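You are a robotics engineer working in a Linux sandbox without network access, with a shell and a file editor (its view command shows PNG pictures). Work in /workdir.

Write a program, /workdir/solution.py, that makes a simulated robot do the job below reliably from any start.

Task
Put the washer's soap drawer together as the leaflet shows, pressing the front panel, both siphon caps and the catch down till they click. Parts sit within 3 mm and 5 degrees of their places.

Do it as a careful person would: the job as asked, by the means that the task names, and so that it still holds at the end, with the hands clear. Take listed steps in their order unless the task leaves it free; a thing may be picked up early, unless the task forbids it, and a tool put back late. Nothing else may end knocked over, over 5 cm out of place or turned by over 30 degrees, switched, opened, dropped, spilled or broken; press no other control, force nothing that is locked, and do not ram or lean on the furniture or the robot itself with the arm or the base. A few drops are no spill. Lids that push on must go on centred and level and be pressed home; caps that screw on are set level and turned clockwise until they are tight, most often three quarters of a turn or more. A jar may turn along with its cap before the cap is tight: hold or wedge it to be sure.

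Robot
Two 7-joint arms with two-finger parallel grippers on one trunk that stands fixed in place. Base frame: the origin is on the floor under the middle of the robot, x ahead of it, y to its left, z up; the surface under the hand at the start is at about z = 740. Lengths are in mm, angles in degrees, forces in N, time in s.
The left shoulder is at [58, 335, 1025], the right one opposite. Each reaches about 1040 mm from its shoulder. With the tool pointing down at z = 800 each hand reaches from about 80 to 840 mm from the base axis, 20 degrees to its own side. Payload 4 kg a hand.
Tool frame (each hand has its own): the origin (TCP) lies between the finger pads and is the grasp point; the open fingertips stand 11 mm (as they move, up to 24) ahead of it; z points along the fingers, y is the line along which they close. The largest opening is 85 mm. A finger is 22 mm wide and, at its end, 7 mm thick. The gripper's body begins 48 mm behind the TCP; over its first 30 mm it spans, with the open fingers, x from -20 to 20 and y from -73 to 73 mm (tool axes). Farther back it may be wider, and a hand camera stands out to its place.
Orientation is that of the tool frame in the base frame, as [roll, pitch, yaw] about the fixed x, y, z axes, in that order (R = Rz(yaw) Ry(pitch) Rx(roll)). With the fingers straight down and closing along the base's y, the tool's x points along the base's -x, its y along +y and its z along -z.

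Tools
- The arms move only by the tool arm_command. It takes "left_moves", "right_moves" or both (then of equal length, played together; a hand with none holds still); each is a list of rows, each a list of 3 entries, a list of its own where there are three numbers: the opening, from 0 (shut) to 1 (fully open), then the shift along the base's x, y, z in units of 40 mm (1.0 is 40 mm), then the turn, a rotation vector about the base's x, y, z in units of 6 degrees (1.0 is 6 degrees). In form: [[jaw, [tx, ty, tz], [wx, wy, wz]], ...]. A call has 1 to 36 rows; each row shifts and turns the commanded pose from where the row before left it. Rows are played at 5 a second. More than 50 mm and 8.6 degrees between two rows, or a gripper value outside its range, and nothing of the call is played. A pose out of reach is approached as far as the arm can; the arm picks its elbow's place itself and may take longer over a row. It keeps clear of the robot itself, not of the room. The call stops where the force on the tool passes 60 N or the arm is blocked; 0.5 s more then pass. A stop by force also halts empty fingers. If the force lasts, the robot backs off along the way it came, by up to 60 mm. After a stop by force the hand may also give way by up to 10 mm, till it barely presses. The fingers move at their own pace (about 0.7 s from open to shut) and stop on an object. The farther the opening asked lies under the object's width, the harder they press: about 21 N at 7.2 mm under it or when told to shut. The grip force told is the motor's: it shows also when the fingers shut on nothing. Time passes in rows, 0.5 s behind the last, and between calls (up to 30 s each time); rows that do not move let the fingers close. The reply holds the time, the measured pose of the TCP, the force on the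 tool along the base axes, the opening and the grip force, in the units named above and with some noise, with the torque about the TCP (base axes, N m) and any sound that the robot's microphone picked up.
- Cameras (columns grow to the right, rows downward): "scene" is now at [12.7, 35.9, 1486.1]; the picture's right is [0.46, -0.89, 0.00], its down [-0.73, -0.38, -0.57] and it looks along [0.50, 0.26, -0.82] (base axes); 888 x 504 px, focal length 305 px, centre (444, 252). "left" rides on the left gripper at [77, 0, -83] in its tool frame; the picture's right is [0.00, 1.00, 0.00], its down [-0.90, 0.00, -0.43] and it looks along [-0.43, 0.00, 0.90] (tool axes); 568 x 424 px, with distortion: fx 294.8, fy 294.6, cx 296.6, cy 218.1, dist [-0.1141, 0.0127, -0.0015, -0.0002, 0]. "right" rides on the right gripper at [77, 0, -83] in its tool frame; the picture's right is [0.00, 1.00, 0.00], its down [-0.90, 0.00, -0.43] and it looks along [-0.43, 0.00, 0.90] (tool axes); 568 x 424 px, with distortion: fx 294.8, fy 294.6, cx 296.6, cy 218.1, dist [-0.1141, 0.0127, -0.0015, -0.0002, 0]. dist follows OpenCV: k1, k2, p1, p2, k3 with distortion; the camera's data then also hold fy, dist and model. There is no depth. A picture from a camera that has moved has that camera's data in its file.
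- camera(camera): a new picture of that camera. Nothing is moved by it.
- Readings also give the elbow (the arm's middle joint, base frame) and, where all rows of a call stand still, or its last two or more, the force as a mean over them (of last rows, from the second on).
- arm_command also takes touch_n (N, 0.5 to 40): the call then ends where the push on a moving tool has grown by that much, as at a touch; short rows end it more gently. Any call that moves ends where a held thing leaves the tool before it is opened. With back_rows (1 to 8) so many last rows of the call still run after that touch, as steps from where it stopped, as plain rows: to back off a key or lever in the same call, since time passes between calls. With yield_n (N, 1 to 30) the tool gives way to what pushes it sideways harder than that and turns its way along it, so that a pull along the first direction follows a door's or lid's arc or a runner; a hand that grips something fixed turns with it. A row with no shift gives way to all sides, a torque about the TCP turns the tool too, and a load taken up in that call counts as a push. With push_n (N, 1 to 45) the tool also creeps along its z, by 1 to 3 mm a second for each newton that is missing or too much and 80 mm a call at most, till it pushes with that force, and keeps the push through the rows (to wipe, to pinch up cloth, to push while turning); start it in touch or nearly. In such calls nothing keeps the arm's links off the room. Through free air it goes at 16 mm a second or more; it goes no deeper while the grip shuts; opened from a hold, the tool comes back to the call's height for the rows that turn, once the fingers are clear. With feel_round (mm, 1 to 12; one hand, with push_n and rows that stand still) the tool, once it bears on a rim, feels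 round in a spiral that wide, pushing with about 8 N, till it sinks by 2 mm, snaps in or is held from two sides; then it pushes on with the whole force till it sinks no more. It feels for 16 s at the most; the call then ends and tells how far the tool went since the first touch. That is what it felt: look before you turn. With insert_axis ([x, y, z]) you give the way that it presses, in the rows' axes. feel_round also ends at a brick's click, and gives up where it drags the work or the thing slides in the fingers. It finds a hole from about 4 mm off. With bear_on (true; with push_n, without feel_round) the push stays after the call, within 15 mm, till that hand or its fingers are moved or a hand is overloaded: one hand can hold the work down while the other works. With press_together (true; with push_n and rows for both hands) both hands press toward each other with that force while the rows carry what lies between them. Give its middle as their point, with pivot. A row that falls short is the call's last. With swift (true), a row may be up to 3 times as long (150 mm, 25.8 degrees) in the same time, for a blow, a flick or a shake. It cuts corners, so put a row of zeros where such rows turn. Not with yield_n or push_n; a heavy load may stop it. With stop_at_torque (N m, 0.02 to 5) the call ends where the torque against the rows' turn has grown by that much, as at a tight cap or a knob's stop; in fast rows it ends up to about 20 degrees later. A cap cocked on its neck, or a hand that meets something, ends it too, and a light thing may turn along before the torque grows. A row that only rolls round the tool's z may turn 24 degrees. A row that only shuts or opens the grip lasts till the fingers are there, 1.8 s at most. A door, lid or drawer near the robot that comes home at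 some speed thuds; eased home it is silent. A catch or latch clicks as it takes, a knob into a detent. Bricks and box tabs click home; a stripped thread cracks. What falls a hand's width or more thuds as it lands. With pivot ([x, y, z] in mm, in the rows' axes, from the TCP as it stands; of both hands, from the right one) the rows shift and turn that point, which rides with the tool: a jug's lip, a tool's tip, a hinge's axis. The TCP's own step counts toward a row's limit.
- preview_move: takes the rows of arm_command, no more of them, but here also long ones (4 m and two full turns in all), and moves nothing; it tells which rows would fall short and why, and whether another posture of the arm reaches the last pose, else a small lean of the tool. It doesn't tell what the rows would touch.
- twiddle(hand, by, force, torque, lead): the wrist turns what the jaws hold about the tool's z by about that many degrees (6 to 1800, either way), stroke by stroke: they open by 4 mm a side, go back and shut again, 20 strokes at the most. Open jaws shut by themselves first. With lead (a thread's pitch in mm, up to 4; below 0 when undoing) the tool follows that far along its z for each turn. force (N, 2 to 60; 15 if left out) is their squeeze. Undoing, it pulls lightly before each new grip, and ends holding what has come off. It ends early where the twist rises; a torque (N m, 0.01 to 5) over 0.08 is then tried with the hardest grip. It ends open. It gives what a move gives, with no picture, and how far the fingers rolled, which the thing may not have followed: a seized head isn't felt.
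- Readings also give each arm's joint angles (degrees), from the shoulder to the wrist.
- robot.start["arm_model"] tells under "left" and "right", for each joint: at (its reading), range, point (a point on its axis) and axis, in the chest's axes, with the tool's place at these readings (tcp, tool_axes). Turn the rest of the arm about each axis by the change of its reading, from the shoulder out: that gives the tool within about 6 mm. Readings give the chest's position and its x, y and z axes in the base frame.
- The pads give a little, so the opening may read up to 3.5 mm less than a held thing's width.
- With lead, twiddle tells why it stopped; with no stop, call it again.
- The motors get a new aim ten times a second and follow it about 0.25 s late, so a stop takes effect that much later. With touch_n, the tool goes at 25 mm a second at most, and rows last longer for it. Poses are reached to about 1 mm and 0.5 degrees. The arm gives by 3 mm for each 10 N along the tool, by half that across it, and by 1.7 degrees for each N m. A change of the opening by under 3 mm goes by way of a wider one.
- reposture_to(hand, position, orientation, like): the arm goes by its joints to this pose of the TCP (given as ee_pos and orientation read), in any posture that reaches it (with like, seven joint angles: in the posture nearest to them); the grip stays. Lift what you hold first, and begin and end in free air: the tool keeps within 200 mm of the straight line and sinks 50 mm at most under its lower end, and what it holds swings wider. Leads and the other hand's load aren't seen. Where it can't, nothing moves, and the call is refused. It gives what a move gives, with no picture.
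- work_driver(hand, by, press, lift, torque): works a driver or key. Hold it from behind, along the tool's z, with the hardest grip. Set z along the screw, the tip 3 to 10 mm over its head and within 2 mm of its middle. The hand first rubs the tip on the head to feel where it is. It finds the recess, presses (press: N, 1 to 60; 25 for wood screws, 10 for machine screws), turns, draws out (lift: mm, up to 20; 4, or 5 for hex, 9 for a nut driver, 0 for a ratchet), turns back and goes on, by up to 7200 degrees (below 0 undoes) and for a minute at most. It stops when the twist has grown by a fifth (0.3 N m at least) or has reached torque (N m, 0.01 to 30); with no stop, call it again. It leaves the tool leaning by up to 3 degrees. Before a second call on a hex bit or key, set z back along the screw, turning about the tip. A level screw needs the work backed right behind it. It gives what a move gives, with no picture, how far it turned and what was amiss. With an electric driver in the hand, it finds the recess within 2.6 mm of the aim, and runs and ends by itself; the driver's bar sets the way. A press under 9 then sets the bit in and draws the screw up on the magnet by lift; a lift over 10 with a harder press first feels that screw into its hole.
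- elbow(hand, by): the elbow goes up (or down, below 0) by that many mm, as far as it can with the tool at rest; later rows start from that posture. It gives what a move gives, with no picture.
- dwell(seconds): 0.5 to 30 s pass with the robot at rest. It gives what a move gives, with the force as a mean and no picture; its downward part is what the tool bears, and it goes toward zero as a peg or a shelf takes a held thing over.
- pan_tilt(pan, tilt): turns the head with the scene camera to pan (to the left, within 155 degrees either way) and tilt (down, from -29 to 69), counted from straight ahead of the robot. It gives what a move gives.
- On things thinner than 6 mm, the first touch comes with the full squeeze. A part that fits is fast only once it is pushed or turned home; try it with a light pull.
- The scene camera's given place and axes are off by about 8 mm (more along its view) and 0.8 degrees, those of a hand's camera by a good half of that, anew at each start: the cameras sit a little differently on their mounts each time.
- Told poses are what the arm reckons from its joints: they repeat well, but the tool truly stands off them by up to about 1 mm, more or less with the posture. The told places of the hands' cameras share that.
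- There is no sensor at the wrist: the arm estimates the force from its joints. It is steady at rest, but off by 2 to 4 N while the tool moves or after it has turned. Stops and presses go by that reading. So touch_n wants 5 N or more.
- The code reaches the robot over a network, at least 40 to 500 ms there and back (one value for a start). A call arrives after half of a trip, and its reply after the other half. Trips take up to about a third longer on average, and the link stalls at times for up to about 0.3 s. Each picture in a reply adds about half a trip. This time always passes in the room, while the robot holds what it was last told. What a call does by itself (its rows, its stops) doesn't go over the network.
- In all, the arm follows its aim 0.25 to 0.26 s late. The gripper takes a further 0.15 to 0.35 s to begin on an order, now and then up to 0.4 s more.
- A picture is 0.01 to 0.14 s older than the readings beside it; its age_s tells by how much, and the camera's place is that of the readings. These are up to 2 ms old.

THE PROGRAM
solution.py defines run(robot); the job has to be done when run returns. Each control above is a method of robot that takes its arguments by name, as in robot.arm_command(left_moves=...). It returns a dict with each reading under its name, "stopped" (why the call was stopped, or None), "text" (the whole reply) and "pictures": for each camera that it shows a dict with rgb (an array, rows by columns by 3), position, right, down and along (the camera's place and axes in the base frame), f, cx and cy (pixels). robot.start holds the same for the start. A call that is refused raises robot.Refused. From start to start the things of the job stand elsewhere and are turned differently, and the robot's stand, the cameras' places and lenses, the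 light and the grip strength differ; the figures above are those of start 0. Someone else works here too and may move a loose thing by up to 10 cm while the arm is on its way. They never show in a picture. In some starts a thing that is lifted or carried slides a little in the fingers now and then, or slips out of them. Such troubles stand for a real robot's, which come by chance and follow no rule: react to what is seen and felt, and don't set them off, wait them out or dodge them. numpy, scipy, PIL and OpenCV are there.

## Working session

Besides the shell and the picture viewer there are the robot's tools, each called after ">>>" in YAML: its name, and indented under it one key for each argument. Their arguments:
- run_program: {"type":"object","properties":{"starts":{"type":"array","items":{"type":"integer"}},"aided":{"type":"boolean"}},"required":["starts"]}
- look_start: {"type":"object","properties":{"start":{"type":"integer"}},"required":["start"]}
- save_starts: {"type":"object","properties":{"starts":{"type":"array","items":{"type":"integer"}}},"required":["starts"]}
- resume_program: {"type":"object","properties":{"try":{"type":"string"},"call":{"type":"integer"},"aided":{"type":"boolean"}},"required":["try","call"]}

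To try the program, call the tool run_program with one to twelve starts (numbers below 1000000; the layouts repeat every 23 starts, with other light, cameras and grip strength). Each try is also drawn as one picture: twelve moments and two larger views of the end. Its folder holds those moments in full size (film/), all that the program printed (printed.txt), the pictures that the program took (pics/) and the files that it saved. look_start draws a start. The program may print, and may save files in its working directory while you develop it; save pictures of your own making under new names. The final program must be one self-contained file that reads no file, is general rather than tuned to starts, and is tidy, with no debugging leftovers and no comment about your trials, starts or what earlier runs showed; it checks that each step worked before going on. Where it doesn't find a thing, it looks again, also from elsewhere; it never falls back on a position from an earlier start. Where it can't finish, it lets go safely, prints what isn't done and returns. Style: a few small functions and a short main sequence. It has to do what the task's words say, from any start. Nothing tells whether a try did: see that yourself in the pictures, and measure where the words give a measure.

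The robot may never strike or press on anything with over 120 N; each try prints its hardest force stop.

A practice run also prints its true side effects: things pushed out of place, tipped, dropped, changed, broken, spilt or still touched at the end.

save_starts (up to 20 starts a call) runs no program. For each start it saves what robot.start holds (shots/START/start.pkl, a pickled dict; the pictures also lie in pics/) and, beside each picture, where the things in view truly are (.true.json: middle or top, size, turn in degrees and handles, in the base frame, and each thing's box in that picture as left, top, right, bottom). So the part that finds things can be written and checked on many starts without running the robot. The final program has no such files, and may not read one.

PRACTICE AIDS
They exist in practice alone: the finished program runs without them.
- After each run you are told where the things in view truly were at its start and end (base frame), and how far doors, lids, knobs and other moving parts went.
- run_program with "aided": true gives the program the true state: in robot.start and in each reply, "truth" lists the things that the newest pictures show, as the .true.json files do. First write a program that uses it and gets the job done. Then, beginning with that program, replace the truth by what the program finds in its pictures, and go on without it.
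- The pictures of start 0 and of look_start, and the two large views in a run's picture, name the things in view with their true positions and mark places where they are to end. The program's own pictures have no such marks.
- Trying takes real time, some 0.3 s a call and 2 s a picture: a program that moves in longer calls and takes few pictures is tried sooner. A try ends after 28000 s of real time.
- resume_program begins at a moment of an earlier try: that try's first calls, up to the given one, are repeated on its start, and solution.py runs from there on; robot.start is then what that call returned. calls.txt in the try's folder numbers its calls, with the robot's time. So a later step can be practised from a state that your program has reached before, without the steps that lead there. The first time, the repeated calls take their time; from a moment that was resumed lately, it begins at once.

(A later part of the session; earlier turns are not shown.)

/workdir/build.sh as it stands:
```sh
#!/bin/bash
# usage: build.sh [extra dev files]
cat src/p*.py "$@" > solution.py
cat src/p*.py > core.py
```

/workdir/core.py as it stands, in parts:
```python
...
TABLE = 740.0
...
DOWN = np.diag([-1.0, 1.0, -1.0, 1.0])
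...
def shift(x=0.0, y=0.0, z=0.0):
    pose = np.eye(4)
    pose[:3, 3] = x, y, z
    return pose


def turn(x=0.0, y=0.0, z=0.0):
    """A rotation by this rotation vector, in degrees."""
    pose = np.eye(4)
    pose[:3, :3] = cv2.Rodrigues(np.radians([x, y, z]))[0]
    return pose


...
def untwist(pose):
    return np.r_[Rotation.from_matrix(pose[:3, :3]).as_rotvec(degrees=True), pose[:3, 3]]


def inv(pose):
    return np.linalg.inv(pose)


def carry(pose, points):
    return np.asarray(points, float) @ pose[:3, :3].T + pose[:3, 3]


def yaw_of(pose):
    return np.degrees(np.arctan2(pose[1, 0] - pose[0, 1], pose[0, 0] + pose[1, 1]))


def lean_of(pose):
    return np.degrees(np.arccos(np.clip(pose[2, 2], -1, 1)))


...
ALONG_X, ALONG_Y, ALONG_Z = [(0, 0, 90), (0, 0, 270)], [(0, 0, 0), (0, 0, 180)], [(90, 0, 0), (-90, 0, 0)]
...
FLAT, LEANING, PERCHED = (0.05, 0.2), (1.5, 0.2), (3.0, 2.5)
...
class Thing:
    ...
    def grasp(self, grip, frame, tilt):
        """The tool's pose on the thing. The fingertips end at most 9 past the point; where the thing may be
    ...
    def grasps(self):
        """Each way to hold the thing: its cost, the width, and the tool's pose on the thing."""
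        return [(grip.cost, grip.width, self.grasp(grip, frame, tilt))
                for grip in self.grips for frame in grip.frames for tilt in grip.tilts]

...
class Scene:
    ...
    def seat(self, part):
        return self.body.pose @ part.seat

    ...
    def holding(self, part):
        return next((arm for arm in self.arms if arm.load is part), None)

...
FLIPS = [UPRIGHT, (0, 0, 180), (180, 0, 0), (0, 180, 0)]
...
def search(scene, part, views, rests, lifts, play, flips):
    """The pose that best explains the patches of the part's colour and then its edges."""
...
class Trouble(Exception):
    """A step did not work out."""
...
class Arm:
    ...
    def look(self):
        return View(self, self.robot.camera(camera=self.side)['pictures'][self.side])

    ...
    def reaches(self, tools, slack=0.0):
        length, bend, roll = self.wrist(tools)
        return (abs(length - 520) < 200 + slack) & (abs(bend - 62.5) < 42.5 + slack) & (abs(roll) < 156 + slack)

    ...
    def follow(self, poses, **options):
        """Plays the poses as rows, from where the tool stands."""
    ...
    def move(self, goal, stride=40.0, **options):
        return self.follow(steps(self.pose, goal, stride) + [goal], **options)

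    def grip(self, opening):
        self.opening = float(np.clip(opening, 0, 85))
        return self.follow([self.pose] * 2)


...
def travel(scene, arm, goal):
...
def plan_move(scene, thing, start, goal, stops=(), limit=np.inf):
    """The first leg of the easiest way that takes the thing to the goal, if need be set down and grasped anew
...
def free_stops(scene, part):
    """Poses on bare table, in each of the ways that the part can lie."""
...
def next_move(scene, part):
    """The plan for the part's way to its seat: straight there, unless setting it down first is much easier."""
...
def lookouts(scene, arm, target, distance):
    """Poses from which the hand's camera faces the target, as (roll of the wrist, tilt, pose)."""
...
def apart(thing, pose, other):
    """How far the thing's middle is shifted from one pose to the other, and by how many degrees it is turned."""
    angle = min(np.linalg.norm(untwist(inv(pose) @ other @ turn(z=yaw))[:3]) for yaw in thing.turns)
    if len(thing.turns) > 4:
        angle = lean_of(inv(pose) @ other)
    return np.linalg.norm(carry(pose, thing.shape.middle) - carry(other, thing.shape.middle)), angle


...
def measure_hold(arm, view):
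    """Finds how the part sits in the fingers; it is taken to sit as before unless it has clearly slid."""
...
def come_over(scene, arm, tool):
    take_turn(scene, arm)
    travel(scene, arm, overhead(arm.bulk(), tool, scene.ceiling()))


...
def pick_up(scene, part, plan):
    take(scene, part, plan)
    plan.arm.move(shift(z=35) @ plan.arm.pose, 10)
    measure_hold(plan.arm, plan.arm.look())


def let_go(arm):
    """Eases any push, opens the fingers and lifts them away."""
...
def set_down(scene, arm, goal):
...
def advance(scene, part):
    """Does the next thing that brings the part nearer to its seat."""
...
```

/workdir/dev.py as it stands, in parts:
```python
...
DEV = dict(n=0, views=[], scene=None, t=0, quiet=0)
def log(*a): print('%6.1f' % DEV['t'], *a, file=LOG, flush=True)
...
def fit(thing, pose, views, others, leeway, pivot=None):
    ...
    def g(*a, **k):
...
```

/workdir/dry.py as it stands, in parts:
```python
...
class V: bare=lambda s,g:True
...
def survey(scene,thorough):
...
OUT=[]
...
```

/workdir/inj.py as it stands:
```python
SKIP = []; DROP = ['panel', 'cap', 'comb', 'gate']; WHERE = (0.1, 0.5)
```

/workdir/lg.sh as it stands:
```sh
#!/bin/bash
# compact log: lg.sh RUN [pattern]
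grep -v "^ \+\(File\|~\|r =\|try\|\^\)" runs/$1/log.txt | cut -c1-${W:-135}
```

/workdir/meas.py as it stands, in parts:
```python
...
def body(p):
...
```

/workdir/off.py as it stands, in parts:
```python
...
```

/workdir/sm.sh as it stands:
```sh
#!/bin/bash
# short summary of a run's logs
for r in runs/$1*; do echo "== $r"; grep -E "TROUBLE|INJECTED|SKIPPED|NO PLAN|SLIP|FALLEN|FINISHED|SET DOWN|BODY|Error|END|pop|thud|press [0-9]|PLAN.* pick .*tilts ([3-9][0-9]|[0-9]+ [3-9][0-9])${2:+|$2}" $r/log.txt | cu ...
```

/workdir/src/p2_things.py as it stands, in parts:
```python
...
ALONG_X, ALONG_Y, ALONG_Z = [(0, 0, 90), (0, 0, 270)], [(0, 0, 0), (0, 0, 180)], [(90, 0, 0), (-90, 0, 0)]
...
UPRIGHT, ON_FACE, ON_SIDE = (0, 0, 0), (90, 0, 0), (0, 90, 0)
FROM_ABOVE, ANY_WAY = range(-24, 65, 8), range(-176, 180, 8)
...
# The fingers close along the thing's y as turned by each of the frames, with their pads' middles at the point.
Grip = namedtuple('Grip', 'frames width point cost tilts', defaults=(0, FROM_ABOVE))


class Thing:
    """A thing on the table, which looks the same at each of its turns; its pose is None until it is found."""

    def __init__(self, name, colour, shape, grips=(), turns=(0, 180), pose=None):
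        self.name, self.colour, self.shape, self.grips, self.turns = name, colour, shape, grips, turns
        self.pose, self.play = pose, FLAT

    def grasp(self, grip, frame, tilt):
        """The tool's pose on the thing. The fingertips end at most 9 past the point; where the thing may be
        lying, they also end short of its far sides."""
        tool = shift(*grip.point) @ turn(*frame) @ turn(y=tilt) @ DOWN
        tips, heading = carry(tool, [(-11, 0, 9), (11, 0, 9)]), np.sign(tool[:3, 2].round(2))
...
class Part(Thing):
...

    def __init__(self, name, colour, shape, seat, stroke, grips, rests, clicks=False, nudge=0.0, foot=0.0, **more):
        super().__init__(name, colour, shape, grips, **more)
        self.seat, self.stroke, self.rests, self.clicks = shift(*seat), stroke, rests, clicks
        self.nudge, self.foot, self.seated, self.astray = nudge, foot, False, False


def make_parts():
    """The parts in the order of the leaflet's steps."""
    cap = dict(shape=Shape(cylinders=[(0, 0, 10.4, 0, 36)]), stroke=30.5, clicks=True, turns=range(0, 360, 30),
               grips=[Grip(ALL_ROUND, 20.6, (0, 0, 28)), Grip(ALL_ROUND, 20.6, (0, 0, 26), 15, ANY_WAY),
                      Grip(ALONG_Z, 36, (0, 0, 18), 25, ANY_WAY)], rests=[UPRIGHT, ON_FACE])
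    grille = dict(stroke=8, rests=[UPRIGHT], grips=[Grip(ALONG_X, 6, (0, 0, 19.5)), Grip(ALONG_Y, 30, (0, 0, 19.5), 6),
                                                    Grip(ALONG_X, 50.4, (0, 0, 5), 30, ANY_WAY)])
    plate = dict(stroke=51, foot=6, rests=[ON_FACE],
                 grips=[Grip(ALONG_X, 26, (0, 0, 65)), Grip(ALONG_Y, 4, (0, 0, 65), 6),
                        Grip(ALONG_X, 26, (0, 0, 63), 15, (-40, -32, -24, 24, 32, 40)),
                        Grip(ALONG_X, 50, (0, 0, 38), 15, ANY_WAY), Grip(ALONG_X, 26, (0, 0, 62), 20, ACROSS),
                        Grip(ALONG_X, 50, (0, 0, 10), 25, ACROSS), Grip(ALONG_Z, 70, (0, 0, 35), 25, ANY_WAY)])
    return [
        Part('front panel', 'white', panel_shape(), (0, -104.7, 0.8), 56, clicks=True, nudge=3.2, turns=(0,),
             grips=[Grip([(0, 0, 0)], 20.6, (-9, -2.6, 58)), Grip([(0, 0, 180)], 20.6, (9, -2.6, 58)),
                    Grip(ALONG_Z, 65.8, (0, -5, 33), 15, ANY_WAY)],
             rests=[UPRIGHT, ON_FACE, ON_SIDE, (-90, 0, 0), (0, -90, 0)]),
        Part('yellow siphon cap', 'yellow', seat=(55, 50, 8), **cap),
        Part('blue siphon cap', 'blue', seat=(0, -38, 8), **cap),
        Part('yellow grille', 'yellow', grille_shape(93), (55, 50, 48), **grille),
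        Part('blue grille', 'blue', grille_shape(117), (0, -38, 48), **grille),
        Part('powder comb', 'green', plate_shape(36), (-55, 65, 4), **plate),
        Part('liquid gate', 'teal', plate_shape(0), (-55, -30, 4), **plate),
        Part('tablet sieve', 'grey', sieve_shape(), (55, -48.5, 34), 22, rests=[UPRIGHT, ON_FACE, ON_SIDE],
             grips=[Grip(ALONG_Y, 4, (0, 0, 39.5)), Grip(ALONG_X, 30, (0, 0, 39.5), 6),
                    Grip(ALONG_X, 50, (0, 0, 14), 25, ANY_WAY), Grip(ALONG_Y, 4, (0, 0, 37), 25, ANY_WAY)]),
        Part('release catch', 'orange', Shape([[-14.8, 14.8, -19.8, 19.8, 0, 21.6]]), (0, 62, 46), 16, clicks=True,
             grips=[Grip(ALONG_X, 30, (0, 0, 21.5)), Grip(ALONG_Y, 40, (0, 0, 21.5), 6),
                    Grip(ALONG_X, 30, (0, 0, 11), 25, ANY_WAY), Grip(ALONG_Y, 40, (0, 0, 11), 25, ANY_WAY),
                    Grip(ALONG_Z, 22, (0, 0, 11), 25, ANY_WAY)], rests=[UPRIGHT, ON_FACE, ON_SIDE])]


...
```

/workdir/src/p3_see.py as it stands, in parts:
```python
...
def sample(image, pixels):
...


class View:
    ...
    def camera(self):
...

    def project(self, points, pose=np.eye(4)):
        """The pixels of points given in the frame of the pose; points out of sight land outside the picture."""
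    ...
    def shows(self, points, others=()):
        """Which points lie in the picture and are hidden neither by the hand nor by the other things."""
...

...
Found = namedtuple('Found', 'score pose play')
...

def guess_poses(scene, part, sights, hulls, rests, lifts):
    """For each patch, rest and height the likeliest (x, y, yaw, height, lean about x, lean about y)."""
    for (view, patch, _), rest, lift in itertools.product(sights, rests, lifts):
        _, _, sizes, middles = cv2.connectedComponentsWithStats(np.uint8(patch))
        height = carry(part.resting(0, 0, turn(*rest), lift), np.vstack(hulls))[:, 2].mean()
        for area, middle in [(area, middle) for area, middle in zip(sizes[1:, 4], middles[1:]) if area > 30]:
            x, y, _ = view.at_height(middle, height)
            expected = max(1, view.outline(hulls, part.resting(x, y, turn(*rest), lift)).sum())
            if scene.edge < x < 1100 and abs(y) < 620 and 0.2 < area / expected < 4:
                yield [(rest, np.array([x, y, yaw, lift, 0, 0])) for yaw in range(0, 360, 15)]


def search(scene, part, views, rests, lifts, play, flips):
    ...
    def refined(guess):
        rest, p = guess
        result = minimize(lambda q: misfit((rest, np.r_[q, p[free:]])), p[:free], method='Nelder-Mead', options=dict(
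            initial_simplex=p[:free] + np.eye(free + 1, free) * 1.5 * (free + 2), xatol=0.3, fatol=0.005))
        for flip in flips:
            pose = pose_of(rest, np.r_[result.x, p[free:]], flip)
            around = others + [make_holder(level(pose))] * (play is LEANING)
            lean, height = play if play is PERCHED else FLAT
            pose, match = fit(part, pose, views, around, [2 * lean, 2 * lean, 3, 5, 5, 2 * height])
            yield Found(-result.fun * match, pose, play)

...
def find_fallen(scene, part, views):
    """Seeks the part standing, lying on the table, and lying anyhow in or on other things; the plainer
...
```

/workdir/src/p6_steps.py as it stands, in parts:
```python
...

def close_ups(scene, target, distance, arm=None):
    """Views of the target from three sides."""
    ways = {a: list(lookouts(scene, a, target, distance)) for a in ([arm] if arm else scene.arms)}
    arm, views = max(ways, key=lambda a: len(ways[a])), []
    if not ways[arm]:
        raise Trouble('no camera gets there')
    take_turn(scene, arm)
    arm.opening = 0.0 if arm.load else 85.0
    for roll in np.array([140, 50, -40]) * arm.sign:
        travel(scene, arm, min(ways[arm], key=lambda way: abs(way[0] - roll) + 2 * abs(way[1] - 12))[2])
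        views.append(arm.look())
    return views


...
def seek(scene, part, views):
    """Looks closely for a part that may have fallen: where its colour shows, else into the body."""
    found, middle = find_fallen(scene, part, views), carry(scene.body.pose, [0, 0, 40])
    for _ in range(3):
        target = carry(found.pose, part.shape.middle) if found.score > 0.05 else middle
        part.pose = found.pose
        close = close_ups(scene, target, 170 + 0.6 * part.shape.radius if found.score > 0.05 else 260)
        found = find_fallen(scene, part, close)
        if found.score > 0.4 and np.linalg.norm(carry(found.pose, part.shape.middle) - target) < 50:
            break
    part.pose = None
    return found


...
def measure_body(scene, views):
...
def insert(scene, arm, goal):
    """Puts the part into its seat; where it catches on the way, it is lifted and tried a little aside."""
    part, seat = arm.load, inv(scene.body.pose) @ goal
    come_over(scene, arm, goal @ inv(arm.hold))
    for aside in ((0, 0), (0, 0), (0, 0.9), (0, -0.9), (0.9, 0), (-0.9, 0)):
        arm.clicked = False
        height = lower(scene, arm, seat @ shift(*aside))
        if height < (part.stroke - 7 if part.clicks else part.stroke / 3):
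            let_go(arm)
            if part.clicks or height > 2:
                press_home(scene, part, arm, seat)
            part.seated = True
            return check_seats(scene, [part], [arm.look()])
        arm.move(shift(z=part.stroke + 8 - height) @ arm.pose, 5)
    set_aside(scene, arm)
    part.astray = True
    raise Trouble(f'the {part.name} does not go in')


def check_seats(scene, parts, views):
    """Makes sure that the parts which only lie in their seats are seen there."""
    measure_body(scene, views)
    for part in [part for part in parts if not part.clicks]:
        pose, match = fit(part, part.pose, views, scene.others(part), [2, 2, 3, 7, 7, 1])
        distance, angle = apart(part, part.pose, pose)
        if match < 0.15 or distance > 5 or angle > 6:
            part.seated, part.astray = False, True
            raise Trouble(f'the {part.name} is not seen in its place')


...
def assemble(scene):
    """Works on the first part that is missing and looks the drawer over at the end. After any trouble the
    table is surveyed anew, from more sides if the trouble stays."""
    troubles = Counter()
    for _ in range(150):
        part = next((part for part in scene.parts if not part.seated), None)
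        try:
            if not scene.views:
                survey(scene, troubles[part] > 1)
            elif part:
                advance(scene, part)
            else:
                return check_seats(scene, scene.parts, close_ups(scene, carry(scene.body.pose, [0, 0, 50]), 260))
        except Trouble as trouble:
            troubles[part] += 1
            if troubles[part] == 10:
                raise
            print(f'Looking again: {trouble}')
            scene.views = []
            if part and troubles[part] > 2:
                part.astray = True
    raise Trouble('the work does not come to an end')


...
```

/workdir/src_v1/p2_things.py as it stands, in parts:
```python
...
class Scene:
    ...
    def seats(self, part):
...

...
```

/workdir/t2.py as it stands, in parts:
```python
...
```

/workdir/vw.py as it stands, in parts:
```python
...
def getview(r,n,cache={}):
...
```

```bash
cd /workdir && python3 - <<'E'
import re
def sub(f,a,b):
    s=open(f).read(); assert s.count(a)==1,(f,a,s.count(a)); open(f,'w').write(s.replace(a,b))
f='src/p2_things.py'
sub(f,'''Grip = namedtuple('Grip', 'frames width point cost tilts', defaults=(0, FROM_ABOVE))
''','''Grip = namedtuple('Grip', 'frames width point cost tilts', defaults=(0, FROM_ABOVE))

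# A dark spot on the face with this normal tells which way round a part lies: points on it and points beside it.
Mark = namedtuple('Mark', 'normal dark pale')


def ring(x, y):
    return np.array([(x * np.cos(a), y * np.sin(a), 0) for a in np.radians(range(0, 360, 30))])


BORE = Mark((0, 0, -1), ring(2, 2), ring(8.3, 8.3))
HOLLOW = Mark((0, 0, -1), ring(5, 8), [(x, y, 0) for x in (-13.2, 13.2) for y in (-18, -9, 0, 9, 18)])
HANDLE = Mark((0, -1, 0), [(x, -12.9, 17) for x in range(-40, 41, 20)], [(x, -12.9, 32) for x in range(-40, 41, 20)])
''')
sub(f,'''    def __init__(self, name, colour, shape, seat, stroke, grips, rests, clicks=False, nudge=0.0, foot=0.0, **more):
        super().__init__(name, colour, shape, grips, **more)
        self.seat, self.stroke, self.rests, self.clicks = shift(*seat), stroke, rests, clicks
        self.nudge, self.foot, self.seated, self.astray = nudge, foot, False, False''','''    def __init__(self, name, colour, shape, seat, stroke, grips, rests, clicks=False, nudge=0.0, foot=0.0,
                 mark=None, turns=(0, 180)):
        super().__init__(name, colour, shape, grips, turns)
        self.seat, self.stroke, self.rests, self.clicks = shift(*seat), stroke, rests, clicks
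        self.nudge, self.foot, self.mark, self.seated, self.astray = nudge, foot, mark, False, False''')
sub(f,"rests=[UPRIGHT, ON_FACE])\n    grille","rests=[UPRIGHT, ON_FACE], mark=BORE)\n    grille")
sub(f,"(-90, 0, 0), (0, -90, 0)]),","(-90, 0, 0), (0, -90, 0)], mark=HANDLE),")
sub(f,"Grip(ALONG_Z, 22, (0, 0, 11), 25, ANY_WAY)], rests=[UPRIGHT, ON_FACE, ON_SIDE])]","Grip(ALONG_Z, 22, (0, 0, 11), 25, ANY_WAY)], rests=[UPRIGHT, ON_FACE, ON_SIDE], mark=HOLLOW)]")
f='src/p3_see.py'
sub(f,'''def guess_poses(''','''def mark_weight(part, pose, views, others):
    """Over 1 if the part's mark shows where this pose has it, under 1 if it is missing there, else 1."""
    contrasts = []
    for view in views if part.mark else []:
        normal, dark, pale = part.mark
        sight, points = carry(inv(pose), view.camera[:3, 3]) - dark[0], carry(pose, np.vstack([dark, pale]))
        if sight @ normal > 0.2 * np.linalg.norm(sight) and view.shows(points, others).all():
            light = np.log(sample(view.rgb, view.project(points)[None])[0].mean(1) + 4)
            contrasts.append(np.median(light[len(dark):]) - np.median(light[:len(dark)]))
    return np.interp(max(contrasts), [0.1, 0.3], [0.8, 1.2]) if contrasts else 1.0


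def guess_poses(''')
sub(f,"yield Found(-result.fun * match, pose, play)","yield Found(-result.fun * match * mark_weight(part, pose, views, others), pose, play)")
f='src/p6_steps.py'
sub(f,'''def close_ups(scene, target, distance, arm=None):''','''def close_ups(scene, target, distance, arm=None, tilts=(12, 12, 12)):''')
sub(f,'''    for roll in np.array([140, 50, -40]) * arm.sign:
        travel(scene, arm, min(ways[arm], key=lambda way: abs(way[0] - roll) + 2 * abs(way[1] - 12))[2])''','''    for roll, tilt in zip(np.array([140, 50, -40]) * arm.sign, tilts):
        travel(scene, arm, min(ways[arm], key=lambda way: abs(way[0] - roll) + 2 * abs(way[1] - tilt))[2])''')
sub(f,'''    found, middle = find_fallen(scene, part, views), carry(scene.body.pose, [0, 0, 40])
    for _ in range(3):
        target = carry(found.pose, part.shape.middle) if found.score > 0.05 else middle
        part.pose = found.pose
        close = close_ups(scene, target, 170 + 0.6 * part.shape.radius if found.score > 0.05 else 260)
        found = find_fallen(scene, part, close)
''','''    found, near = find_fallen(scene, part, views), 170 + 0.6 * part.shape.radius
    for _ in range(3):
        part.pose, target = found.pose, None if found.score < 0.05 else carry(found.pose, part.shape.middle)
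        if target is not None and any(any(lookouts(scene, arm, target, near)) for arm in scene.arms):
            close = close_ups(scene, target, near, tilts=(12, -15, -15))
        else:
            target = carry(scene.body.pose, [0, 0, 40])
            close = close_ups(scene, target, 260)
        found = find_fallen(scene, part, close)
''')
sub(f,'''            return check_seats(scene, [part], [arm.look()])''','''            return check_seats(scene, [] if part.clicks and arm.clicked else [part], [arm.look()])''')
sub(f,'''    """Makes sure that the parts which only lie in their seats are seen there."""
    measure_body(scene, views)
    for part in [part for part in parts if not part.clicks]:''','''    """Makes sure that the parts are seen in their seats."""
    measure_body(scene, views)
    for part in parts:''')
sub(f,'''                return check_seats(scene, scene.parts, close_ups(scene, carry(scene.body.pose, [0, 0, 50]), 260))''','''                views = close_ups(scene, carry(scene.body.pose, [0, 0, 50]), 260)
                return check_seats(scene, [part for part in scene.parts if not part.clicks], views)''')
E
cat dry.py | head -60
```

```text
"""kinematic dry run over the layouts"""
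from t6 import *
import core
class V: bare=lambda s,g:True
def follow(self,poses,**o):
    for p in poses:
        if not self.reaches(p,14): OUT.append('!reach%s'%np.round(self.wrist(p))); break
    self.pose=poses[-1]; self.width=self.opening
    if self.load: self.load.pose=self.pose@self.hold; self.width=self.span
    return dict(stopped=None)
Arm.follow=follow; Arm.look=lambda s:None
core.confirm=core.measure_hold=core.check_seats=lambda *a:None
_take=core.take
def take(scene,thing,plan):
    arm,width,hold=plan[1:4]
    OUT.append('%s%s%d/%d%s'%(thing.name[0]+thing.name.split()[-1][:2],arm.side[0].upper(),round(lean_of(thing.pose@inv(hold)@DOWN)),width,'' if plan.direct else '>%d'%round(lean_of(plan.goal))))
    g=Arm.grip
    def grip(s,o): s.opening=o; s.width=width if o==0 else o
    Arm.grip=grip
    try: _take(scene,thing,plan)
    finally: Arm.grip=g
core.take=take
def survey(scene,thorough):
    for arm in scene.arms: draw_back(scene,arm)
    cc=core.colour_cast; core.colour_cast=lambda v:0; overview(scene,True); core.colour_cast=cc
    for arm in scene.arms[::-1]: close_ups(scene,carry(scene.body.pose,[0,0,40]),260,arm)
    scene.views=[V()]; scene.edge=380; scene.place(scene.body,scene.body.pose)
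core.survey=survey
def insert(scene,arm,goal):
    part=arm.load
    come_over(scene,arm,goal@inv(arm.hold)); arm.move(goal@inv(arm.hold)); let_go(arm); part.seated=True; scene.place(scene.body,scene.body.pose)
core.insert=insert
def say(s): raise SystemError(s)
core.print=say
def dry(sc):
    for p in sc.parts:
        if p.foot and lean_of(p.pose)<5: p.play=LEANING
    for a in sc.arms: a.pose=tool_pose((470,250*a.sign,1090),10*a.sign)
    assemble(sc)
    for a in sc.arms: park(sc,a)
OUT=[]
if __name__=='__main__':
  for s in (map(int,sys.argv[1:]) if sys.argv[1:] else range(23)):
    sc=scene_of(s); OUT.clear(); t0=time.time()
    try: dry(sc)
    except (Trouble,SystemError) as e: OUT.append('TROUBLE '+str(e))
    print(s,' '.join(OUT),round(time.time()-t0,1))
```

```bash
cd /workdir && python3 - <<'E'
def sub(f,a,b):
    s=open(f).read(); assert s.count(a)==1,(f,a,s.count(a)); open(f,'w').write(s.replace(a,b))
sub('src/p3_see.py',"if sight @ normal > 0.2 * np.linalg.norm(sight) and","if sight @ normal > sight @ sight / 900 and")
E
cat > rec.py <<'E'
"""rebuild the scene of a FALLEN record and dry-run the recovery: rec.py RUN view..."""
from dry import *
import vw
def scene_at(r,n):
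    f=[f for f in vw.getview(r,n).fits if 'edge' in f][-1]
    sc=Scene(vw.R); T={t.name:t for t in sc.parts+[sc.body,sc.holder,sc.leaflet]}
    for name,p in f['others']: T[name].pose=p
    part=T[f['name']]; part.pose=f['pose']; sc.edge=f['edge']
    for p in sc.parts: p.seated=p.pose is not None and p is not part and np.allclose(p.pose,sc.seat(p),atol=1)
    for a in sc.arms: a.pose=a.rest
    sc.views=[V()]
    return sc,part
if __name__=='__main__':
  for n in sys.argv[2:]:
    sc,part=scene_at(sys.argv[1],int(n)); OUT.clear(); t0=time.time()
    try:
        for _ in range(14):
            if part.seated: break
            if not sc.views: survey(sc,False)
            advance(sc,part)
    except (Trouble,SystemError) as e: OUT.append('TROUBLE '+str(e)[:30])
    print(n,part.name,' '.join(OUT),round(time.time()-t0,1))
E
python3 rec.py 023_start22 17 26 85 94 105 119; python3 t2.py 2>&1 | tail -14
```

```text
17 front panel dboL0/3 TROUBLE no hand can bring the front pa 3.7
26 front panel TROUBLE no hand can bring the front pa 1.6
85 blue siphon cap dboR0/3 bcaL27/20>90 bcaL34/20>0 bcaR0/20 30.6
94 blue siphon cap TROUBLE no hand can bring the blue sip 4.8
105 blue siphon cap bcaL18/20>90 bcaR34/20>0 bcaR0/20 14.9
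119 blue siphon cap dboR0/3 TROUBLE no hand can bring the blue sip 16.8
```

```bash
cd /workdir && python3 - <<'E'
def sub(f,a,b):
    s=open(f).read(); assert s.count(a)==1,(f,a,s.count(a)); open(f,'w').write(s.replace(a,b))
sub('src/p2_things.py',"Grip(ALONG_Z, 65.8, (0, -5, 33), 15, ANY_WAY)],","Grip(ALONG_Z, 65.8, (0, -5, 33), 15, ANY_WAY),\n                    *(Grip(ALONG_Z, 65.8, (x, y, 33), 30, ANY_WAY) for x in (-25, 25) for y in (-13, 4))],")
E
python3 rec.py 023_start22 17 26; cat t2.py; python3 dry2.py 0 90,0 23;  python3 dry2.py 0 -90,0 23
```

```text
17 front panel fpaL51/65>90 fpaL50/20 4.6
26 front panel fpaL52/65>90 fpaL42/20 5.2
from off import *
import sys
class R: start=pickle.load(open('shots/0/start.pkl','rb'))
TN={'front panel':'drawer front panel','drawer body':'soap drawer body'}
def err(p,t,sym=360):
    q=tpose(t); return np.r_[p[:3,3]-q[:3,3],(yaw_of(p)-t['yaw']+sym/2)%sym-sym/2]
for s in map(int,sys.argv[1:]):
    A,V,T=load(s); S=Scene(R); body,parts,leaf=S.body,S.parts,S.leaflet; t0=time.time()
    S.edge=find_edge(V[:4]); locate_body(S,V[:4]); o=f'{s} edge {S.edge} '
    for a in A.values():
        ok=calibrate(a,body,[v for v in V if v.arm is a],[]); o+=f"{ok} {err(body.pose,T['soap drawer body'])[[0,1,3]].round(1)}"
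    leaf.pose=find_leaflet(V[:4],[body])
    for p in sorted(parts,key=lambda p:-p.shape.radius):
        f=find_standing(S,p,V[:4]); p.pose=f.pose
        if p.pose is None: o+=f' {p.name} NONE'; continue
        sc2=find_standing(S,p,[]).score
        n=TN.get(p.name,p.name)
        e=err(p.pose,T[n],360/len(p.turns))[[0,1,3]] if n in T else np.zeros(3)
        if 'cap' in n: e[2]=0
        o+=f' {p.name[:2]+p.name[-3:]} {f.score*100:.0f}'+(str(e.round(0)) if abs(e).max()>2 else '')
    print(o,'t',round(time.time()-t0,1),flush=True)
front panel (90, 0, 0) 23 of 23
front panel (-90, 0, 0) 23 of 23
```

```bash
cd /workdir && (python3 t2.py 1 2 3 4 5 6 > /tmp/a.txt & python3 t2.py 7 8 9 11 13 21 > /tmp/b.txt; wait; cat /tmp/a.txt /tmp/b.txt | cut -d']' -f3-); echo "SKIP = []; DROP = ['panel', 'cap', 'grille', 'comb', 'gate', 'sieve', 'catch']; WHERE = (0.6, 1.0)" > inj.py; ./build.sh dev.py inj.py
```

```text
 frnel 93 bllle 91 taeve 66 yelle 66 liate 85 poomb 69 retch 86 yecap 81 blcap 97 t 12.2
 frnel 80[3. 2. 0.] bllle 59[ 4.  3. -0.] taeve 63 yelle 52 liate 46[3. 3. 1.] poomb 39[4. 3. 1.] retch 86[ 4.  3. -0.] yecap 62[2. 4. 0.] blcap 91[4. 2. 0.] t 13.8
 frnel 65 bllle 87 taeve 86 yelle 85 liate 90 poomb 64 retch 74 yecap 82 blcap 87 t 10.3
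 frnel 90 bllle 86 taeve 81 yelle 75 liate 92 poomb 77 retch 86 yecap 90 blcap 86 t 11.1
 frnel 94 bllle 84 taeve 65 yelle 73 liate 91 poomb 69 retch 79 yecap 83 blcap 85 t 11.0
 frnel 72 bllle 83 taeve 91 yelle 82 liate 91 poomb 78 retch 73 yecap 74 blcap 88 t 12.2
Traceback (most recent call last):
  File "/workdir/t2.py", line 1, in <module>
    from off import *
  File "/workdir/off.py", line 4, in <module>
    from core import *
SyntaxError: source code string cannot contain null bytes
```

```bash
cd /workdir && python3 t2.py 1 2 3 4 5 6 7 8 9 11 13 21 2>&1 | cut -d']' -f3- | cut -c1-130 | awk '{print $1,$2,$3,$4,$5,$(NF-7),$(NF-6),$(NF-5),$(NF-4),$(NF-3),$(NF-2)}'; ./build.sh dev.py inj.py; python3 -c "import ast;ast.parse(open('solution.py').read())"
```

```text
frnel 91 bllle 96 taeve retch 85 yecap 90 blcap 90
frnel 93 bllle 94 taeve retch 88 yecap 91 blcap 89
frnel 90[-2. -1. 0.] bllle retch 88 yecap 95 blcap 91
frnel 93 bllle 83 taeve retch 90 yecap 79 blcap 89
frnel 88 bllle 90 taeve retch 88 yecap 64 blcap 96
frnel 94 bllle 84 taeve retch 85 yecap 68 blcap 97
frnel 93 bllle 91 taeve retch 86 yecap 81 blcap 97
frnel 80[3. 2. 0.] bllle 1.] retch 86[ 4. 3. -0.]
frnel 65 bllle 87 taeve retch 74 yecap 82 blcap 87
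frnel 90 bllle 86 taeve retch 86 yecap 90 blcap 86
frnel 94 bllle 84 taeve retch 79 yecap 83 blcap 85
frnel 72 bllle 83 taeve retch 73 yecap 74 blcap 88
```

>>> run_program:
  starts: [11,2]
  aided: true

```text
start 11: the program ran to its end; ended at 2194 s after 821 calls; force stops 0; side effects: none; picture: runs/024_start11/film.png
truly, at the start (base frame, mm): soap drawer body middle [489.0, -2.0, 771.0], turned -173.0 degrees; blue grille middle [713.0, -39.0, 753.0], turned 169.0 degrees; yellow grille middle [645.0, -202.0, 753.0], turned -112.0 degrees; tablet sieve middle [580.0, -311.0, 762.0], turned -95.0 degrees; liquid gate middle [720.0, -305.0, 781.0], turned -98.0 degrees; powder comb middle [760.0, -310.0, 781.0], turned -98.0 degrees; blue siphon cap middle [729.0, 180.0, 758.0], turned -61.0 degrees; yellow siphon cap middle [737.0, -222.0, 758.0], turned -167.0 degrees; release catch middle [502.0, 175.0, 751.0], turned 33.0 degrees; drawer front panel middle [653.0, 173.0, 773.0], turned -98.0 degrees; small pine holder middle [740.0, -308.0, 753.0], turned -8.0 degrees
truly, at the end (base frame, mm): soap drawer body middle [489.0, -6.0, 771.0], turned -173.0 degrees; blue grille middle [485.0, 31.0, 801.0], turned -173.0 degrees; yellow grille middle [441.0, -62.0, 801.0], turned 7.0 degrees; tablet sieve middle [429.0, 36.0, 796.0], turned -173.0 degrees; liquid gate middle [597.0, 202.0, 742.0], turned 26.0 degrees; powder comb middle [578.0, -164.0, 742.0], turned 65.0 degrees; release catch middle [496.0, -68.0, 797.0], turned 7.0 degrees; drawer front panel middle [477.0, 98.0, 774.0], turned -173.0 degrees
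Looking again: the front panel slipped out of the fingers
Looking again: the yellow siphon cap slipped out of the fingers
Looking again: the blue siphon cap slipped out of the fingers
Looking again: the yellow grille slipped out of the fingers
Looking again: the blue grille slipped out of the fingers
Looking again: the blue grille slipped out of the fingers
Looking again: the powder comb slipped out of the fingers
Looking again: the fingers missed the powder comb
Looking again: the fingers missed the powder comb
Looking again: the fingers missed the powder comb
Looking again: the liquid gate slipped out of the fingers
Looking again: the fingers missed the liquid gate
Looking again: the fingers missed the liquid gate
Looking again: the liquid gate slipped out of the fingers
Looking again: the tablet sieve slipped out of the fingers
Looking again: the tablet sieve is not where it was
Looking again: the release catch slipped out of the fingers

start 2: the program ran to its end; ended at 4484 s after 1413 calls; force stops 0; side effects: none; picture: runs/024_start2/film.png
truly, at the start (base frame, mm): soap drawer body middle [667.0, 112.0, 771.0], turned -12.0 degrees; blue grille middle [468.0, 175.0, 753.0], turned -27.0 degrees; yellow grille middle [760.0, -310.0, 753.0], turned 93.0 degrees; tablet sieve middle [471.0, -73.0, 762.0], turned -13.0 degrees; liquid gate middle [569.0, -134.0, 781.0], turned -92.0 degrees; powder comb middle [609.0, -135.0, 781.0], turned -92.0 degrees; blue siphon cap middle [787.0, 281.0, 758.0], turned -64.0 degrees; yellow siphon cap middle [709.0, -47.0, 758.0], turned 33.0 degrees; release catch middle [449.0, 323.0, 751.0], turned -86.0 degrees; drawer front panel middle [571.0, 379.0, 773.0], turned -43.0 degrees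; small pine holder middle [589.0, -135.0, 753.0], turned -2.0 degrees
truly, at the end (base frame, mm): soap drawer body middle [664.0, 67.0, 771.0], turned 11.0 degrees; blue grille middle [448.0, 181.0, 753.0], turned -30.0 degrees; yellow grille middle [760.0, -310.0, 753.0], turned 93.0 degrees; tablet sieve middle [664.0, 0.0, 818.0], turned 3.0 degrees; liquid gate middle [539.0, -282.0, 742.0], turned 162.0 degrees; powder comb middle [560.0, 40.0, 765.0], turned -173.0 degrees; blue siphon cap middle [712.0, 105.0, 762.0], turned -128.0 degrees; yellow siphon cap middle [724.0, 42.0, 754.0], turned 101.0 degrees; release catch middle [564.0, 367.0, 760.0], turned 9.0 degrees; drawer front panel middle [536.0, -17.0, 767.0], turned 102.0 degrees
Looking again: the front panel slipped out of the fingers
Looking again: the front panel is not found
Looking again: the front panel is not found
Looking again: the front panel is not found
Looking again: no camera gets there
Looking again: no camera gets there
Looking again: the yellow siphon cap slipped out of the fingers
Looking again: the yellow siphon cap is not found
Looking again: the yellow siphon cap is not found
Looking again: the fingers met something at the drawer body
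Looking again: the blue siphon cap slipped out of the fingers
Looking again: no hand can bring the blue siphon cap to its place
Looking again: the fingers met something at the drawer body
Looking again: no hand can bring the blue siphon cap to its place
Looking again: the fingers met something at the drawer body
Looking again: no hand can bring the yellow grille to its place
Looking again: no hand can bring the yellow grille to its place
Looking again: no hand can bring the yellow grille to its place
Looking again: the fingers met something at the blue grille
Looking again: the fingers met something at the blue grille
Looking again: the fingers met something at the blue grille
Looking again: the fingers met something at the blue grille
Looking again: the powder comb slipped out of the fingers
Looking again: the fingers met something at the powder comb
Looking again: the powder comb is not found
Looking again: the powder comb is not found
Looking again: the liquid gate slipped out of the fingers
Looking again: the drawer body is not where it was
Looking again: the drawer body is not where it was
Looking again: the drawer body is not where it was
Looking again: the tablet sieve slipped out of the fingers
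Looking again: the tablet sieve is not found
Looking again: the tablet sieve is not where it was
Looking again: the tablet sieve is not where it was
Looking again: the release catch slipped out of the fingers
Looking again: the fingers missed the release catch
Looking again: the fingers missed the release catch
Looking again: the release catch is not where it was
```

```bash
cd /workdir
./sm.sh 024_start11 "PLAN.*pick" | sed 's/array//; s/  */ /g' | grep -v -E "SLIP|thud|press " | cut -c1-118 | awk '$1>820 && $1<1750'
```

```text
 836.1 TROUBLE in pick_up the blue grille slipped out of the fingers
 878.3 FALLEN blue grille [673. -28. 753. 0.] 0.94 F v112-119 cpu 14 ('true', ([673., -27., 753., 0.]))
 917.0 FALLEN blue grille [673. -28. 753. 0.] 0.99 F v120-122 cpu 8 ('true', ([673., -27., 753., 0.]))
 917.0 PLAN blue grille pick right w6 cost 4 tilts 0 0 seat cpu 0
 958.3 PLAN powder comb pick right w26 cost 4 tilts 0 0 seat cpu 0
 972.0 INJECTED powder comb 0.98
 977.2 TROUBLE in insert the powder comb slipped out of the fingers
 995.7 FALLEN powder comb [ 586. -177. 742. 90.] 0.72 F v134-137 cpu 8 ('true', ([ 586., -176., 742., 90.]))
1029.8 FALLEN powder comb [ 586. -177. 742. 90.] 0.76 F v138-140 cpu 10 ('true', ([ 586., -176., 742., 90.]))
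1029.8 PLAN powder comb pick right w26 cost 71 tilts 26 64 seat cpu 1
1057.3 TROUBLE in pick_up the fingers missed the powder comb
1104.0 FALLEN powder comb [ 584. -174. 741. 90.] 0.74 F v143-150 cpu 13 ('true', ([ 584., -173., 742., 90.]))
1140.3 FALLEN powder comb [ 584. -174. 742. 90.] 0.77 F v151-153 cpu 8 ('true', ([ 584., -173., 742., 90.]))
1140.3 PLAN powder comb pick right w26 cost 71 tilts 26 64 seat cpu 1
1165.1 TROUBLE in pick_up the fingers missed the powder comb
1211.0 FALLEN powder comb [ 581. -172. 742. 90.] 0.73 F v156-163 cpu 14 ('true', ([ 581., -172., 742., 90.]))
1247.9 FALLEN powder comb [ 582. -172. 742. 90.] 0.77 F v164-166 cpu 7 ('true', ([ 581., -172., 742., 90.]))
1247.9 PLAN powder comb pick right w26 cost 71 tilts 26 64 seat cpu 1
1272.5 TROUBLE in pick_up the fingers missed the powder comb
1318.7 FALLEN powder comb [ 578. -165. 742. 90.] 0.76 F v169-176 cpu 13 ('true', ([ 578., -164., 742., 90.]))
1358.0 FALLEN powder comb [ 579. -164. 742. 90.] 0.72 F v177-179 cpu 8 ('true', ([ 578., -164., 742., 90.]))
1358.0 SKIPPED powder comb
1358.0 PLAN liquid gate pick right w26 cost 3 tilts 0 0 seat cpu 0
1379.1 INJECTED liquid gate 0.68
1383.4 TROUBLE in insert the liquid gate slipped out of the fingers
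1402.3 FALLEN liquid gate [635. -69. 742. 90.] 0.85 F v183-186 cpu 6 ('true', ([634., -69., 742., 90.]))
1434.0 FALLEN liquid gate [635. -69. 742. 90.] 0.85 F v187-189 cpu 6 ('true', ([634., -69., 742., 90.]))
1434.0 PLAN liquid gate pick left w26 cost 153 tilts 2 2 [594. 179.7 741.8 171.2 90. ] cpu 1
1484.5 SET DOWN [594. 179.7 741.8 171.2 90. ]
1484.5 PLAN liquid gate pick left w26 cost 62 tilts 50 40 seat cpu 1
1500.7 TROUBLE in pick_up the fingers missed the liquid gate
1544.8 FALLEN liquid gate [596. 200. 742. 90.] 0.92 F v197-204 cpu 10 ('true', ([596., 200., 742., 90.]))
1577.1 FALLEN liquid gate [595. 200. 741. 90.] 0.85 F v205-207 cpu 6 ('true', ([596., 200., 742., 90.]))
1577.1 PLAN liquid gate pick left w26 cost 63 tilts 50 40 seat cpu 1
1600.8 TROUBLE in pick_up the fingers missed the liquid gate
1644.5 FALLEN liquid gate [594. 194. 742. 90.] 0.92 F v210-217 cpu 9 ('true', ([593., 194., 742., 90.]))
1676.8 FALLEN liquid gate [593. 194. 741. 90.] 0.78 F v218-220 cpu 5 ('true', ([593., 194., 742., 90.]))
1676.8 PLAN liquid gate pick left w26 cost 62 tilts 50 40 seat cpu 1
1703.5 TROUBLE in insert the liquid gate slipped out of the fingers
1746.6 FALLEN liquid gate [597. 202. 742. 90.] 0.92 F v224-231 cpu 10 ('true', ([597., 202., 742., 90.]))
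```

```bash
cd /workdir && ./sm.sh 024_start2 "PLAN.*pick" | sed 's/array//; s/  */ /g' | grep -v -E "thud|press " | cut -c1-118 | head -24
```

```text
== runs/024_start2
 66.3 PLAN front panel pick left w21 cost 3 tilts 0 0 seat cpu 0
 87.2 INJECTED front panel 0.94
 91.8 SLIP left [652.3 6.2 904.4] from [575.9 371.1 876.8] to [652.4 6.4 903.9] w 34.8
 91.8 TROUBLE in insert the front panel slipped out of the fingers
 112.8 FALLEN front panel [ 480. -570. 872. 106.] 0.07 P v13-16 cpu 7 ('true', ([642., 108., 805., 86.]))
 150.5 FALLEN front panel [582. 265. 763. 90.] 0.46 P v17-19 cpu 6 ('true', ([642., 108., 805., 86.]))
 177.0 FALLEN front panel [463. 522. 860. 11.] 0.33 P v20-22 cpu 11 ('true', ([642., 108., 805., 86.]))
 206.4 FALLEN front panel [389. 371. 931. 90.] 0.13 P v23-25 cpu 3 ('true', ([642., 108., 805., 86.]))
 206.4 TROUBLE in advance the front panel is not found
 250.6 FALLEN front panel [355. 15. 912. 88.] 0.21 P v26-33 cpu 13 ('true', ([642., 108., 805., 86.]))
 296.8 FALLEN front panel [379. -57. 773. 0.] 0.05 F v34-36 cpu 2 ('true', ([642., 108., 805., 86.]))
 320.4 FALLEN front panel [385. -25. 766. 70.] 0.09 P v37-39 cpu 13 ('true', ([642., 108., 805., 86.]))
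 348.1 FALLEN front panel [ 353. -148. 793. 91.] 0.18 P v40-42 cpu 12 ('true', ([642., 108., 805., 86.]))
 348.1 TROUBLE in advance the front panel is not found
 399.8 FALLEN front panel [356. 18. 911. 88.] 0.27 P v43-50 cpu 15 ('true', ([642., 108., 805., 86.]))
 446.1 FALLEN front panel [311. -70. 773. 0.] 0.06 F v51-53 cpu 2 ('true', ([642., 108., 805., 86.]))
 469.9 FALLEN front panel [368. -1. 915. 100.] 0.10 P v54-56 cpu 4 ('true', ([642., 108., 805., 86.]))
 491.8 FALLEN front panel [345. -74. 941. 89.] 0.10 P v57-59 cpu 6 ('true', ([642., 108., 805., 86.]))
 491.8 TROUBLE in advance the front panel is not found
 537.6 FALLEN front panel [356. 4. 912. 88.] 0.31 P v60-67 cpu 17 ('true', ([642., 108., 805., 86.]))
 583.7 FALLEN front panel [351. -66. 878. 85.] 0.05 P v68-70 cpu 6 ('true', ([642., 108., 805., 86.]))
 606.2 FALLEN front panel [ 354. -266. 840. 90.] 0.05 F v71-73 cpu 8 ('true', ([642., 108., 805., 86.]))
 606.2 TROUBLE in survey no camera gets there
```

```bash
cd /workdir && W=130 ./lg.sh 024_start11 | awk '($1>1029 && $1<1058) || ($1>1484 && $1<1501) || ($1>1676 && $1<1704)' | sed 's/  */ /g' | cut -c1-120; python3 vw.py 024_start11 0.8 4 - 141 142 195 196
```

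```text
1029.8 FALLEN powder comb [ 586. -177. 742. 90.] 0.76 F v138-140 cpu 10 ('true', array([ 586., -176., 742., 90.]))
1029.8 PLAN powder comb pick right w26 cost 71 tilts 26 64 seat cpu 1
1045.4 fit powder comb v [141] [ 0. -0. -0.1 -0.5 0.1 0.1] 0.88
1053.6 > right stopped in row 5 (right hand): TOUCH | F [-0.1 0.5 0.3]
1054.8 fit powder comb v [142] [-0. -0. 0. -0. 0.2 0. ] 0.80
1057.3 TROUBLE in pick_up the fingers missed the powder comb
1484.5 SET DOWN [594. 179.7 741.8 171.2 90. ]
1484.5 PLAN liquid gate pick left w26 cost 62 tilts 50 40 seat cpu 1
1488.2 fit liquid gate v [195] [ 0. -0. 0.2 0.9 -0.1 0. ] 0.91
1496.7 > left stopped in row 5 (left hand): TOUCH | F [-0.1 -0.3 -0.2]
1498.0 fit liquid gate v [196] [ 0. 0. -0.1 -0.2 -0.5 0.2] 0.74
1500.7 > left stopped in row 2 (left hand): the held thing left the tool; the commanded pose is now the measured one | F
1500.7 TROUBLE in pick_up the fingers missed the liquid gate
1676.8 FALLEN liquid gate [593. 194. 741. 90.] 0.78 F v218-220 cpu 5 ('true', array([593., 194., 742., 90.]))
1676.8 PLAN liquid gate pick left w26 cost 62 tilts 50 40 seat cpu 1
1686.5 fit liquid gate v [221] [ 0. 0. 0.3 0.2 -0.1 0. ] 0.92
1694.7 > left stopped in row 5 (left hand): TOUCH | F [-0.5 1.6 0. ]
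1696.0 fit liquid gate v [222] [ 0. -0. 0.1 0. -0.5 0.1] 0.89
1700.3 fit liquid gate v [223] [ 0.1 -0.8 0.2 0.5 -0.3 -0.6] 0.94
1700.3 fit liquid gate v [223] [-0.1 -2.5 0.2 2.8 -0.1 -2.1] 0.99
1700.3 fit liquid gate v [223] [-0.2 -2.1 0.2 2.4 -0.1 -2.2] 0.97
1700.3 held 25.5 [-0.9 -0.3 -0.5 0.7 -0.7 -0.5]
1700.3 PLAN liquid gate held left w22 cost 20 tilts 50 39 seat cpu 0
1703.5 > left stopped in row 9 (left hand): the held thing left the tool; the commanded pose is now the measured one | F
1703.5 SLIP left [584.5 210.5 871.2] from [591.7 239.2 826.8] to [537.5 51.7 910.1] w 0.0
1703.5 TROUBLE in insert the liquid gate slipped out of the fingers
```

View /workdir/v/a.png

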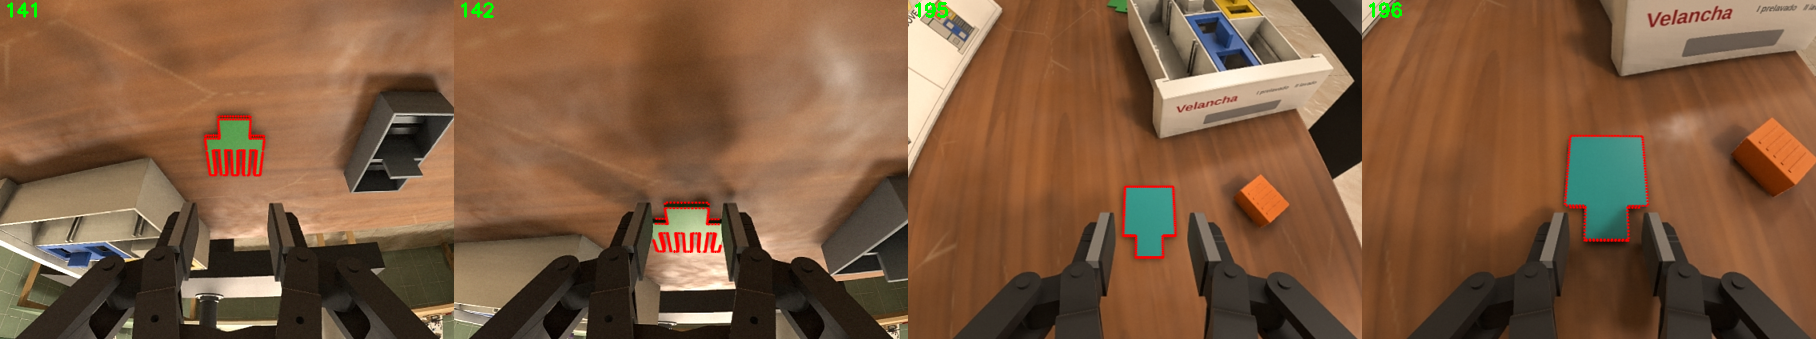

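```bash
cd /workdir && cat > exp.py <<'E'

def assemble(scene):
    survey(scene, False)
    part = scene.parts[6]; DEV['on'] = 0
    pick_up(scene, part, next_move(scene, part)); arm = scene.holding(part)
    stop = min(free_stops(scene, part), key=lambda p: np.linalg.norm(p[:2, 3] - [560, arm.sign * 200]))
    up = shift(*stop[:2, 3], TABLE + 3) @ turn(z=yaw_of(part.pose))
    come_over(scene, arm, up @ turn(25) @ inv(arm.hold)); arm.move(up @ turn(25) @ inv(arm.hold), 8); let_go(arm)
    part.astray = True; survey(scene, False); DEV['on'] = 0
    while not (plan := next_move(scene, part)).direct or lean_of(part.pose @ inv(plan.hold) @ DOWN) < 45:
        if plan.direct:
            part.grasps[:] = [g for g in part.grasps if not 0.3 < abs(g[2][2, 2]) < 0.6]; continue
        pick_up(scene, part, plan); set_down(scene, plan.arm, next_move(scene, part).goal)
    arm, spot = plan.arm, part.pose
    frame, sign = min(((f, s) for f in ALONG_X for s in (1, -1)), key=lambda k: np.linalg.norm(untwist(plan.hold @ part.grasp(Grip(ALONG_X, 26, (0, 0, 63), 0, ()), k[0], 40 * k[1]))[:3]))
    trials = [(t, z, p, s) for s in (0, 22) for t, z in ((40, 63), (48, 60), (64, 58)) for p in (-0.5, 1.5, 3)]
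    for tilt, z, press, squeeze in trials + trials[::-1][:9]:
        hold = inv(part.grasp(Grip(ALONG_X, 26, (0, 0, z), 0, ()), frame, tilt * sign)); res = ''
        arm.opening = 40.0; arm.load = None
        arm.move(shift(z=70) @ part.pose @ inv(hold))
        v = arm.look(); part.pose, m = fit(part, part.pose, [v], [], [0.05, 0.05, 10, 10, 10, 0.2]); 
        if m < 0.6:
            f = search(scene, part, [v], [ON_FACE], [0], FLAT, FLIPS); part.pose = min((f.pose @ turn(z=a) for a in (0, 180)), key=lambda p: -p[2, 1] * spot[2, 1]); res += 'refound '
        tool = part.pose @ inv(hold)
        arm.move(shift(z=10) @ tool); arm.move(tool, 4, touch_n=10); arm.move(shift(z=-9) @ tool, 1.5, touch_n=6)
        h0 = (arm.pose - tool)[2, 3]
        arm.move(shift(z=-press) @ arm.pose); res += 'h %.1f %.1f F %.0f ' % (h0, (arm.pose - tool)[2, 3], arm.force[2])
        arm.grip(squeeze); arm.follow([arm.pose] * 2); res += 'w %.1f F %.0f ' % (arm.width, arm.force[2])
        try:
            if abs(arm.width - 25.5) > 2: raise Trouble('missed')
            arm.load, arm.span = part, arm.width; arm.hold = arm.taken = inv(arm.pose) @ part.pose
            arm.move(shift(z=35) @ arm.pose, 10); res += 'lifted %.1f ' % arm.width
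            high = shift(z=60) @ arm.pose; arm.move(high)
            upr = shift(*high[:3, 3] - tool[:3, 3]) @ shift(*tool[:3, 3]) @ turn(*spot[:3, 0] * -90 * spot[2, 1]) @ shift(*-tool[:3, 3]) @ tool
            if not arm.reaches(upr, 8): upr = high
            arm.move(upr); arm.move(shift(y=80) @ upr); arm.move(upr); arm.move(high)
            h = arm.hold; measure_hold(arm, arm.look()); res += 'OK w %.1f slid %.1f %.1f' % (arm.width, *apart(part, inv(h) @ h, inv(h) @ arm.hold)) + (' noturn' if upr is high else '')
            arm.move(shift(z=10) @ spot @ inv(arm.hold)); arm.move(shift(z=-3) @ spot @ inv(arm.hold), 2, touch_n=7); let_go(arm); part.pose = spot
        except Trouble as e:
            res += 'FAIL ' + str(e)[-12:]; arm.load = None; arm.grip(40); arm.move(shift(z=40) @ arm.pose)
            part.pose = tool @ hold
            if 'lifted' in res:
                part.astray = True; survey(scene, False); DEV['on'] = 0
                p = plan_move(scene, part, part.pose, spot); pick_up(scene, part, p); set_down(scene, p.arm, p.goal); part.pose = spot
                come_over(scene, arm, spot @ inv(hold))
        log('TRIAL', tilt, z, press, squeeze, res)
E
./build.sh dev.py exp.py
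```

```text
(no output)
```

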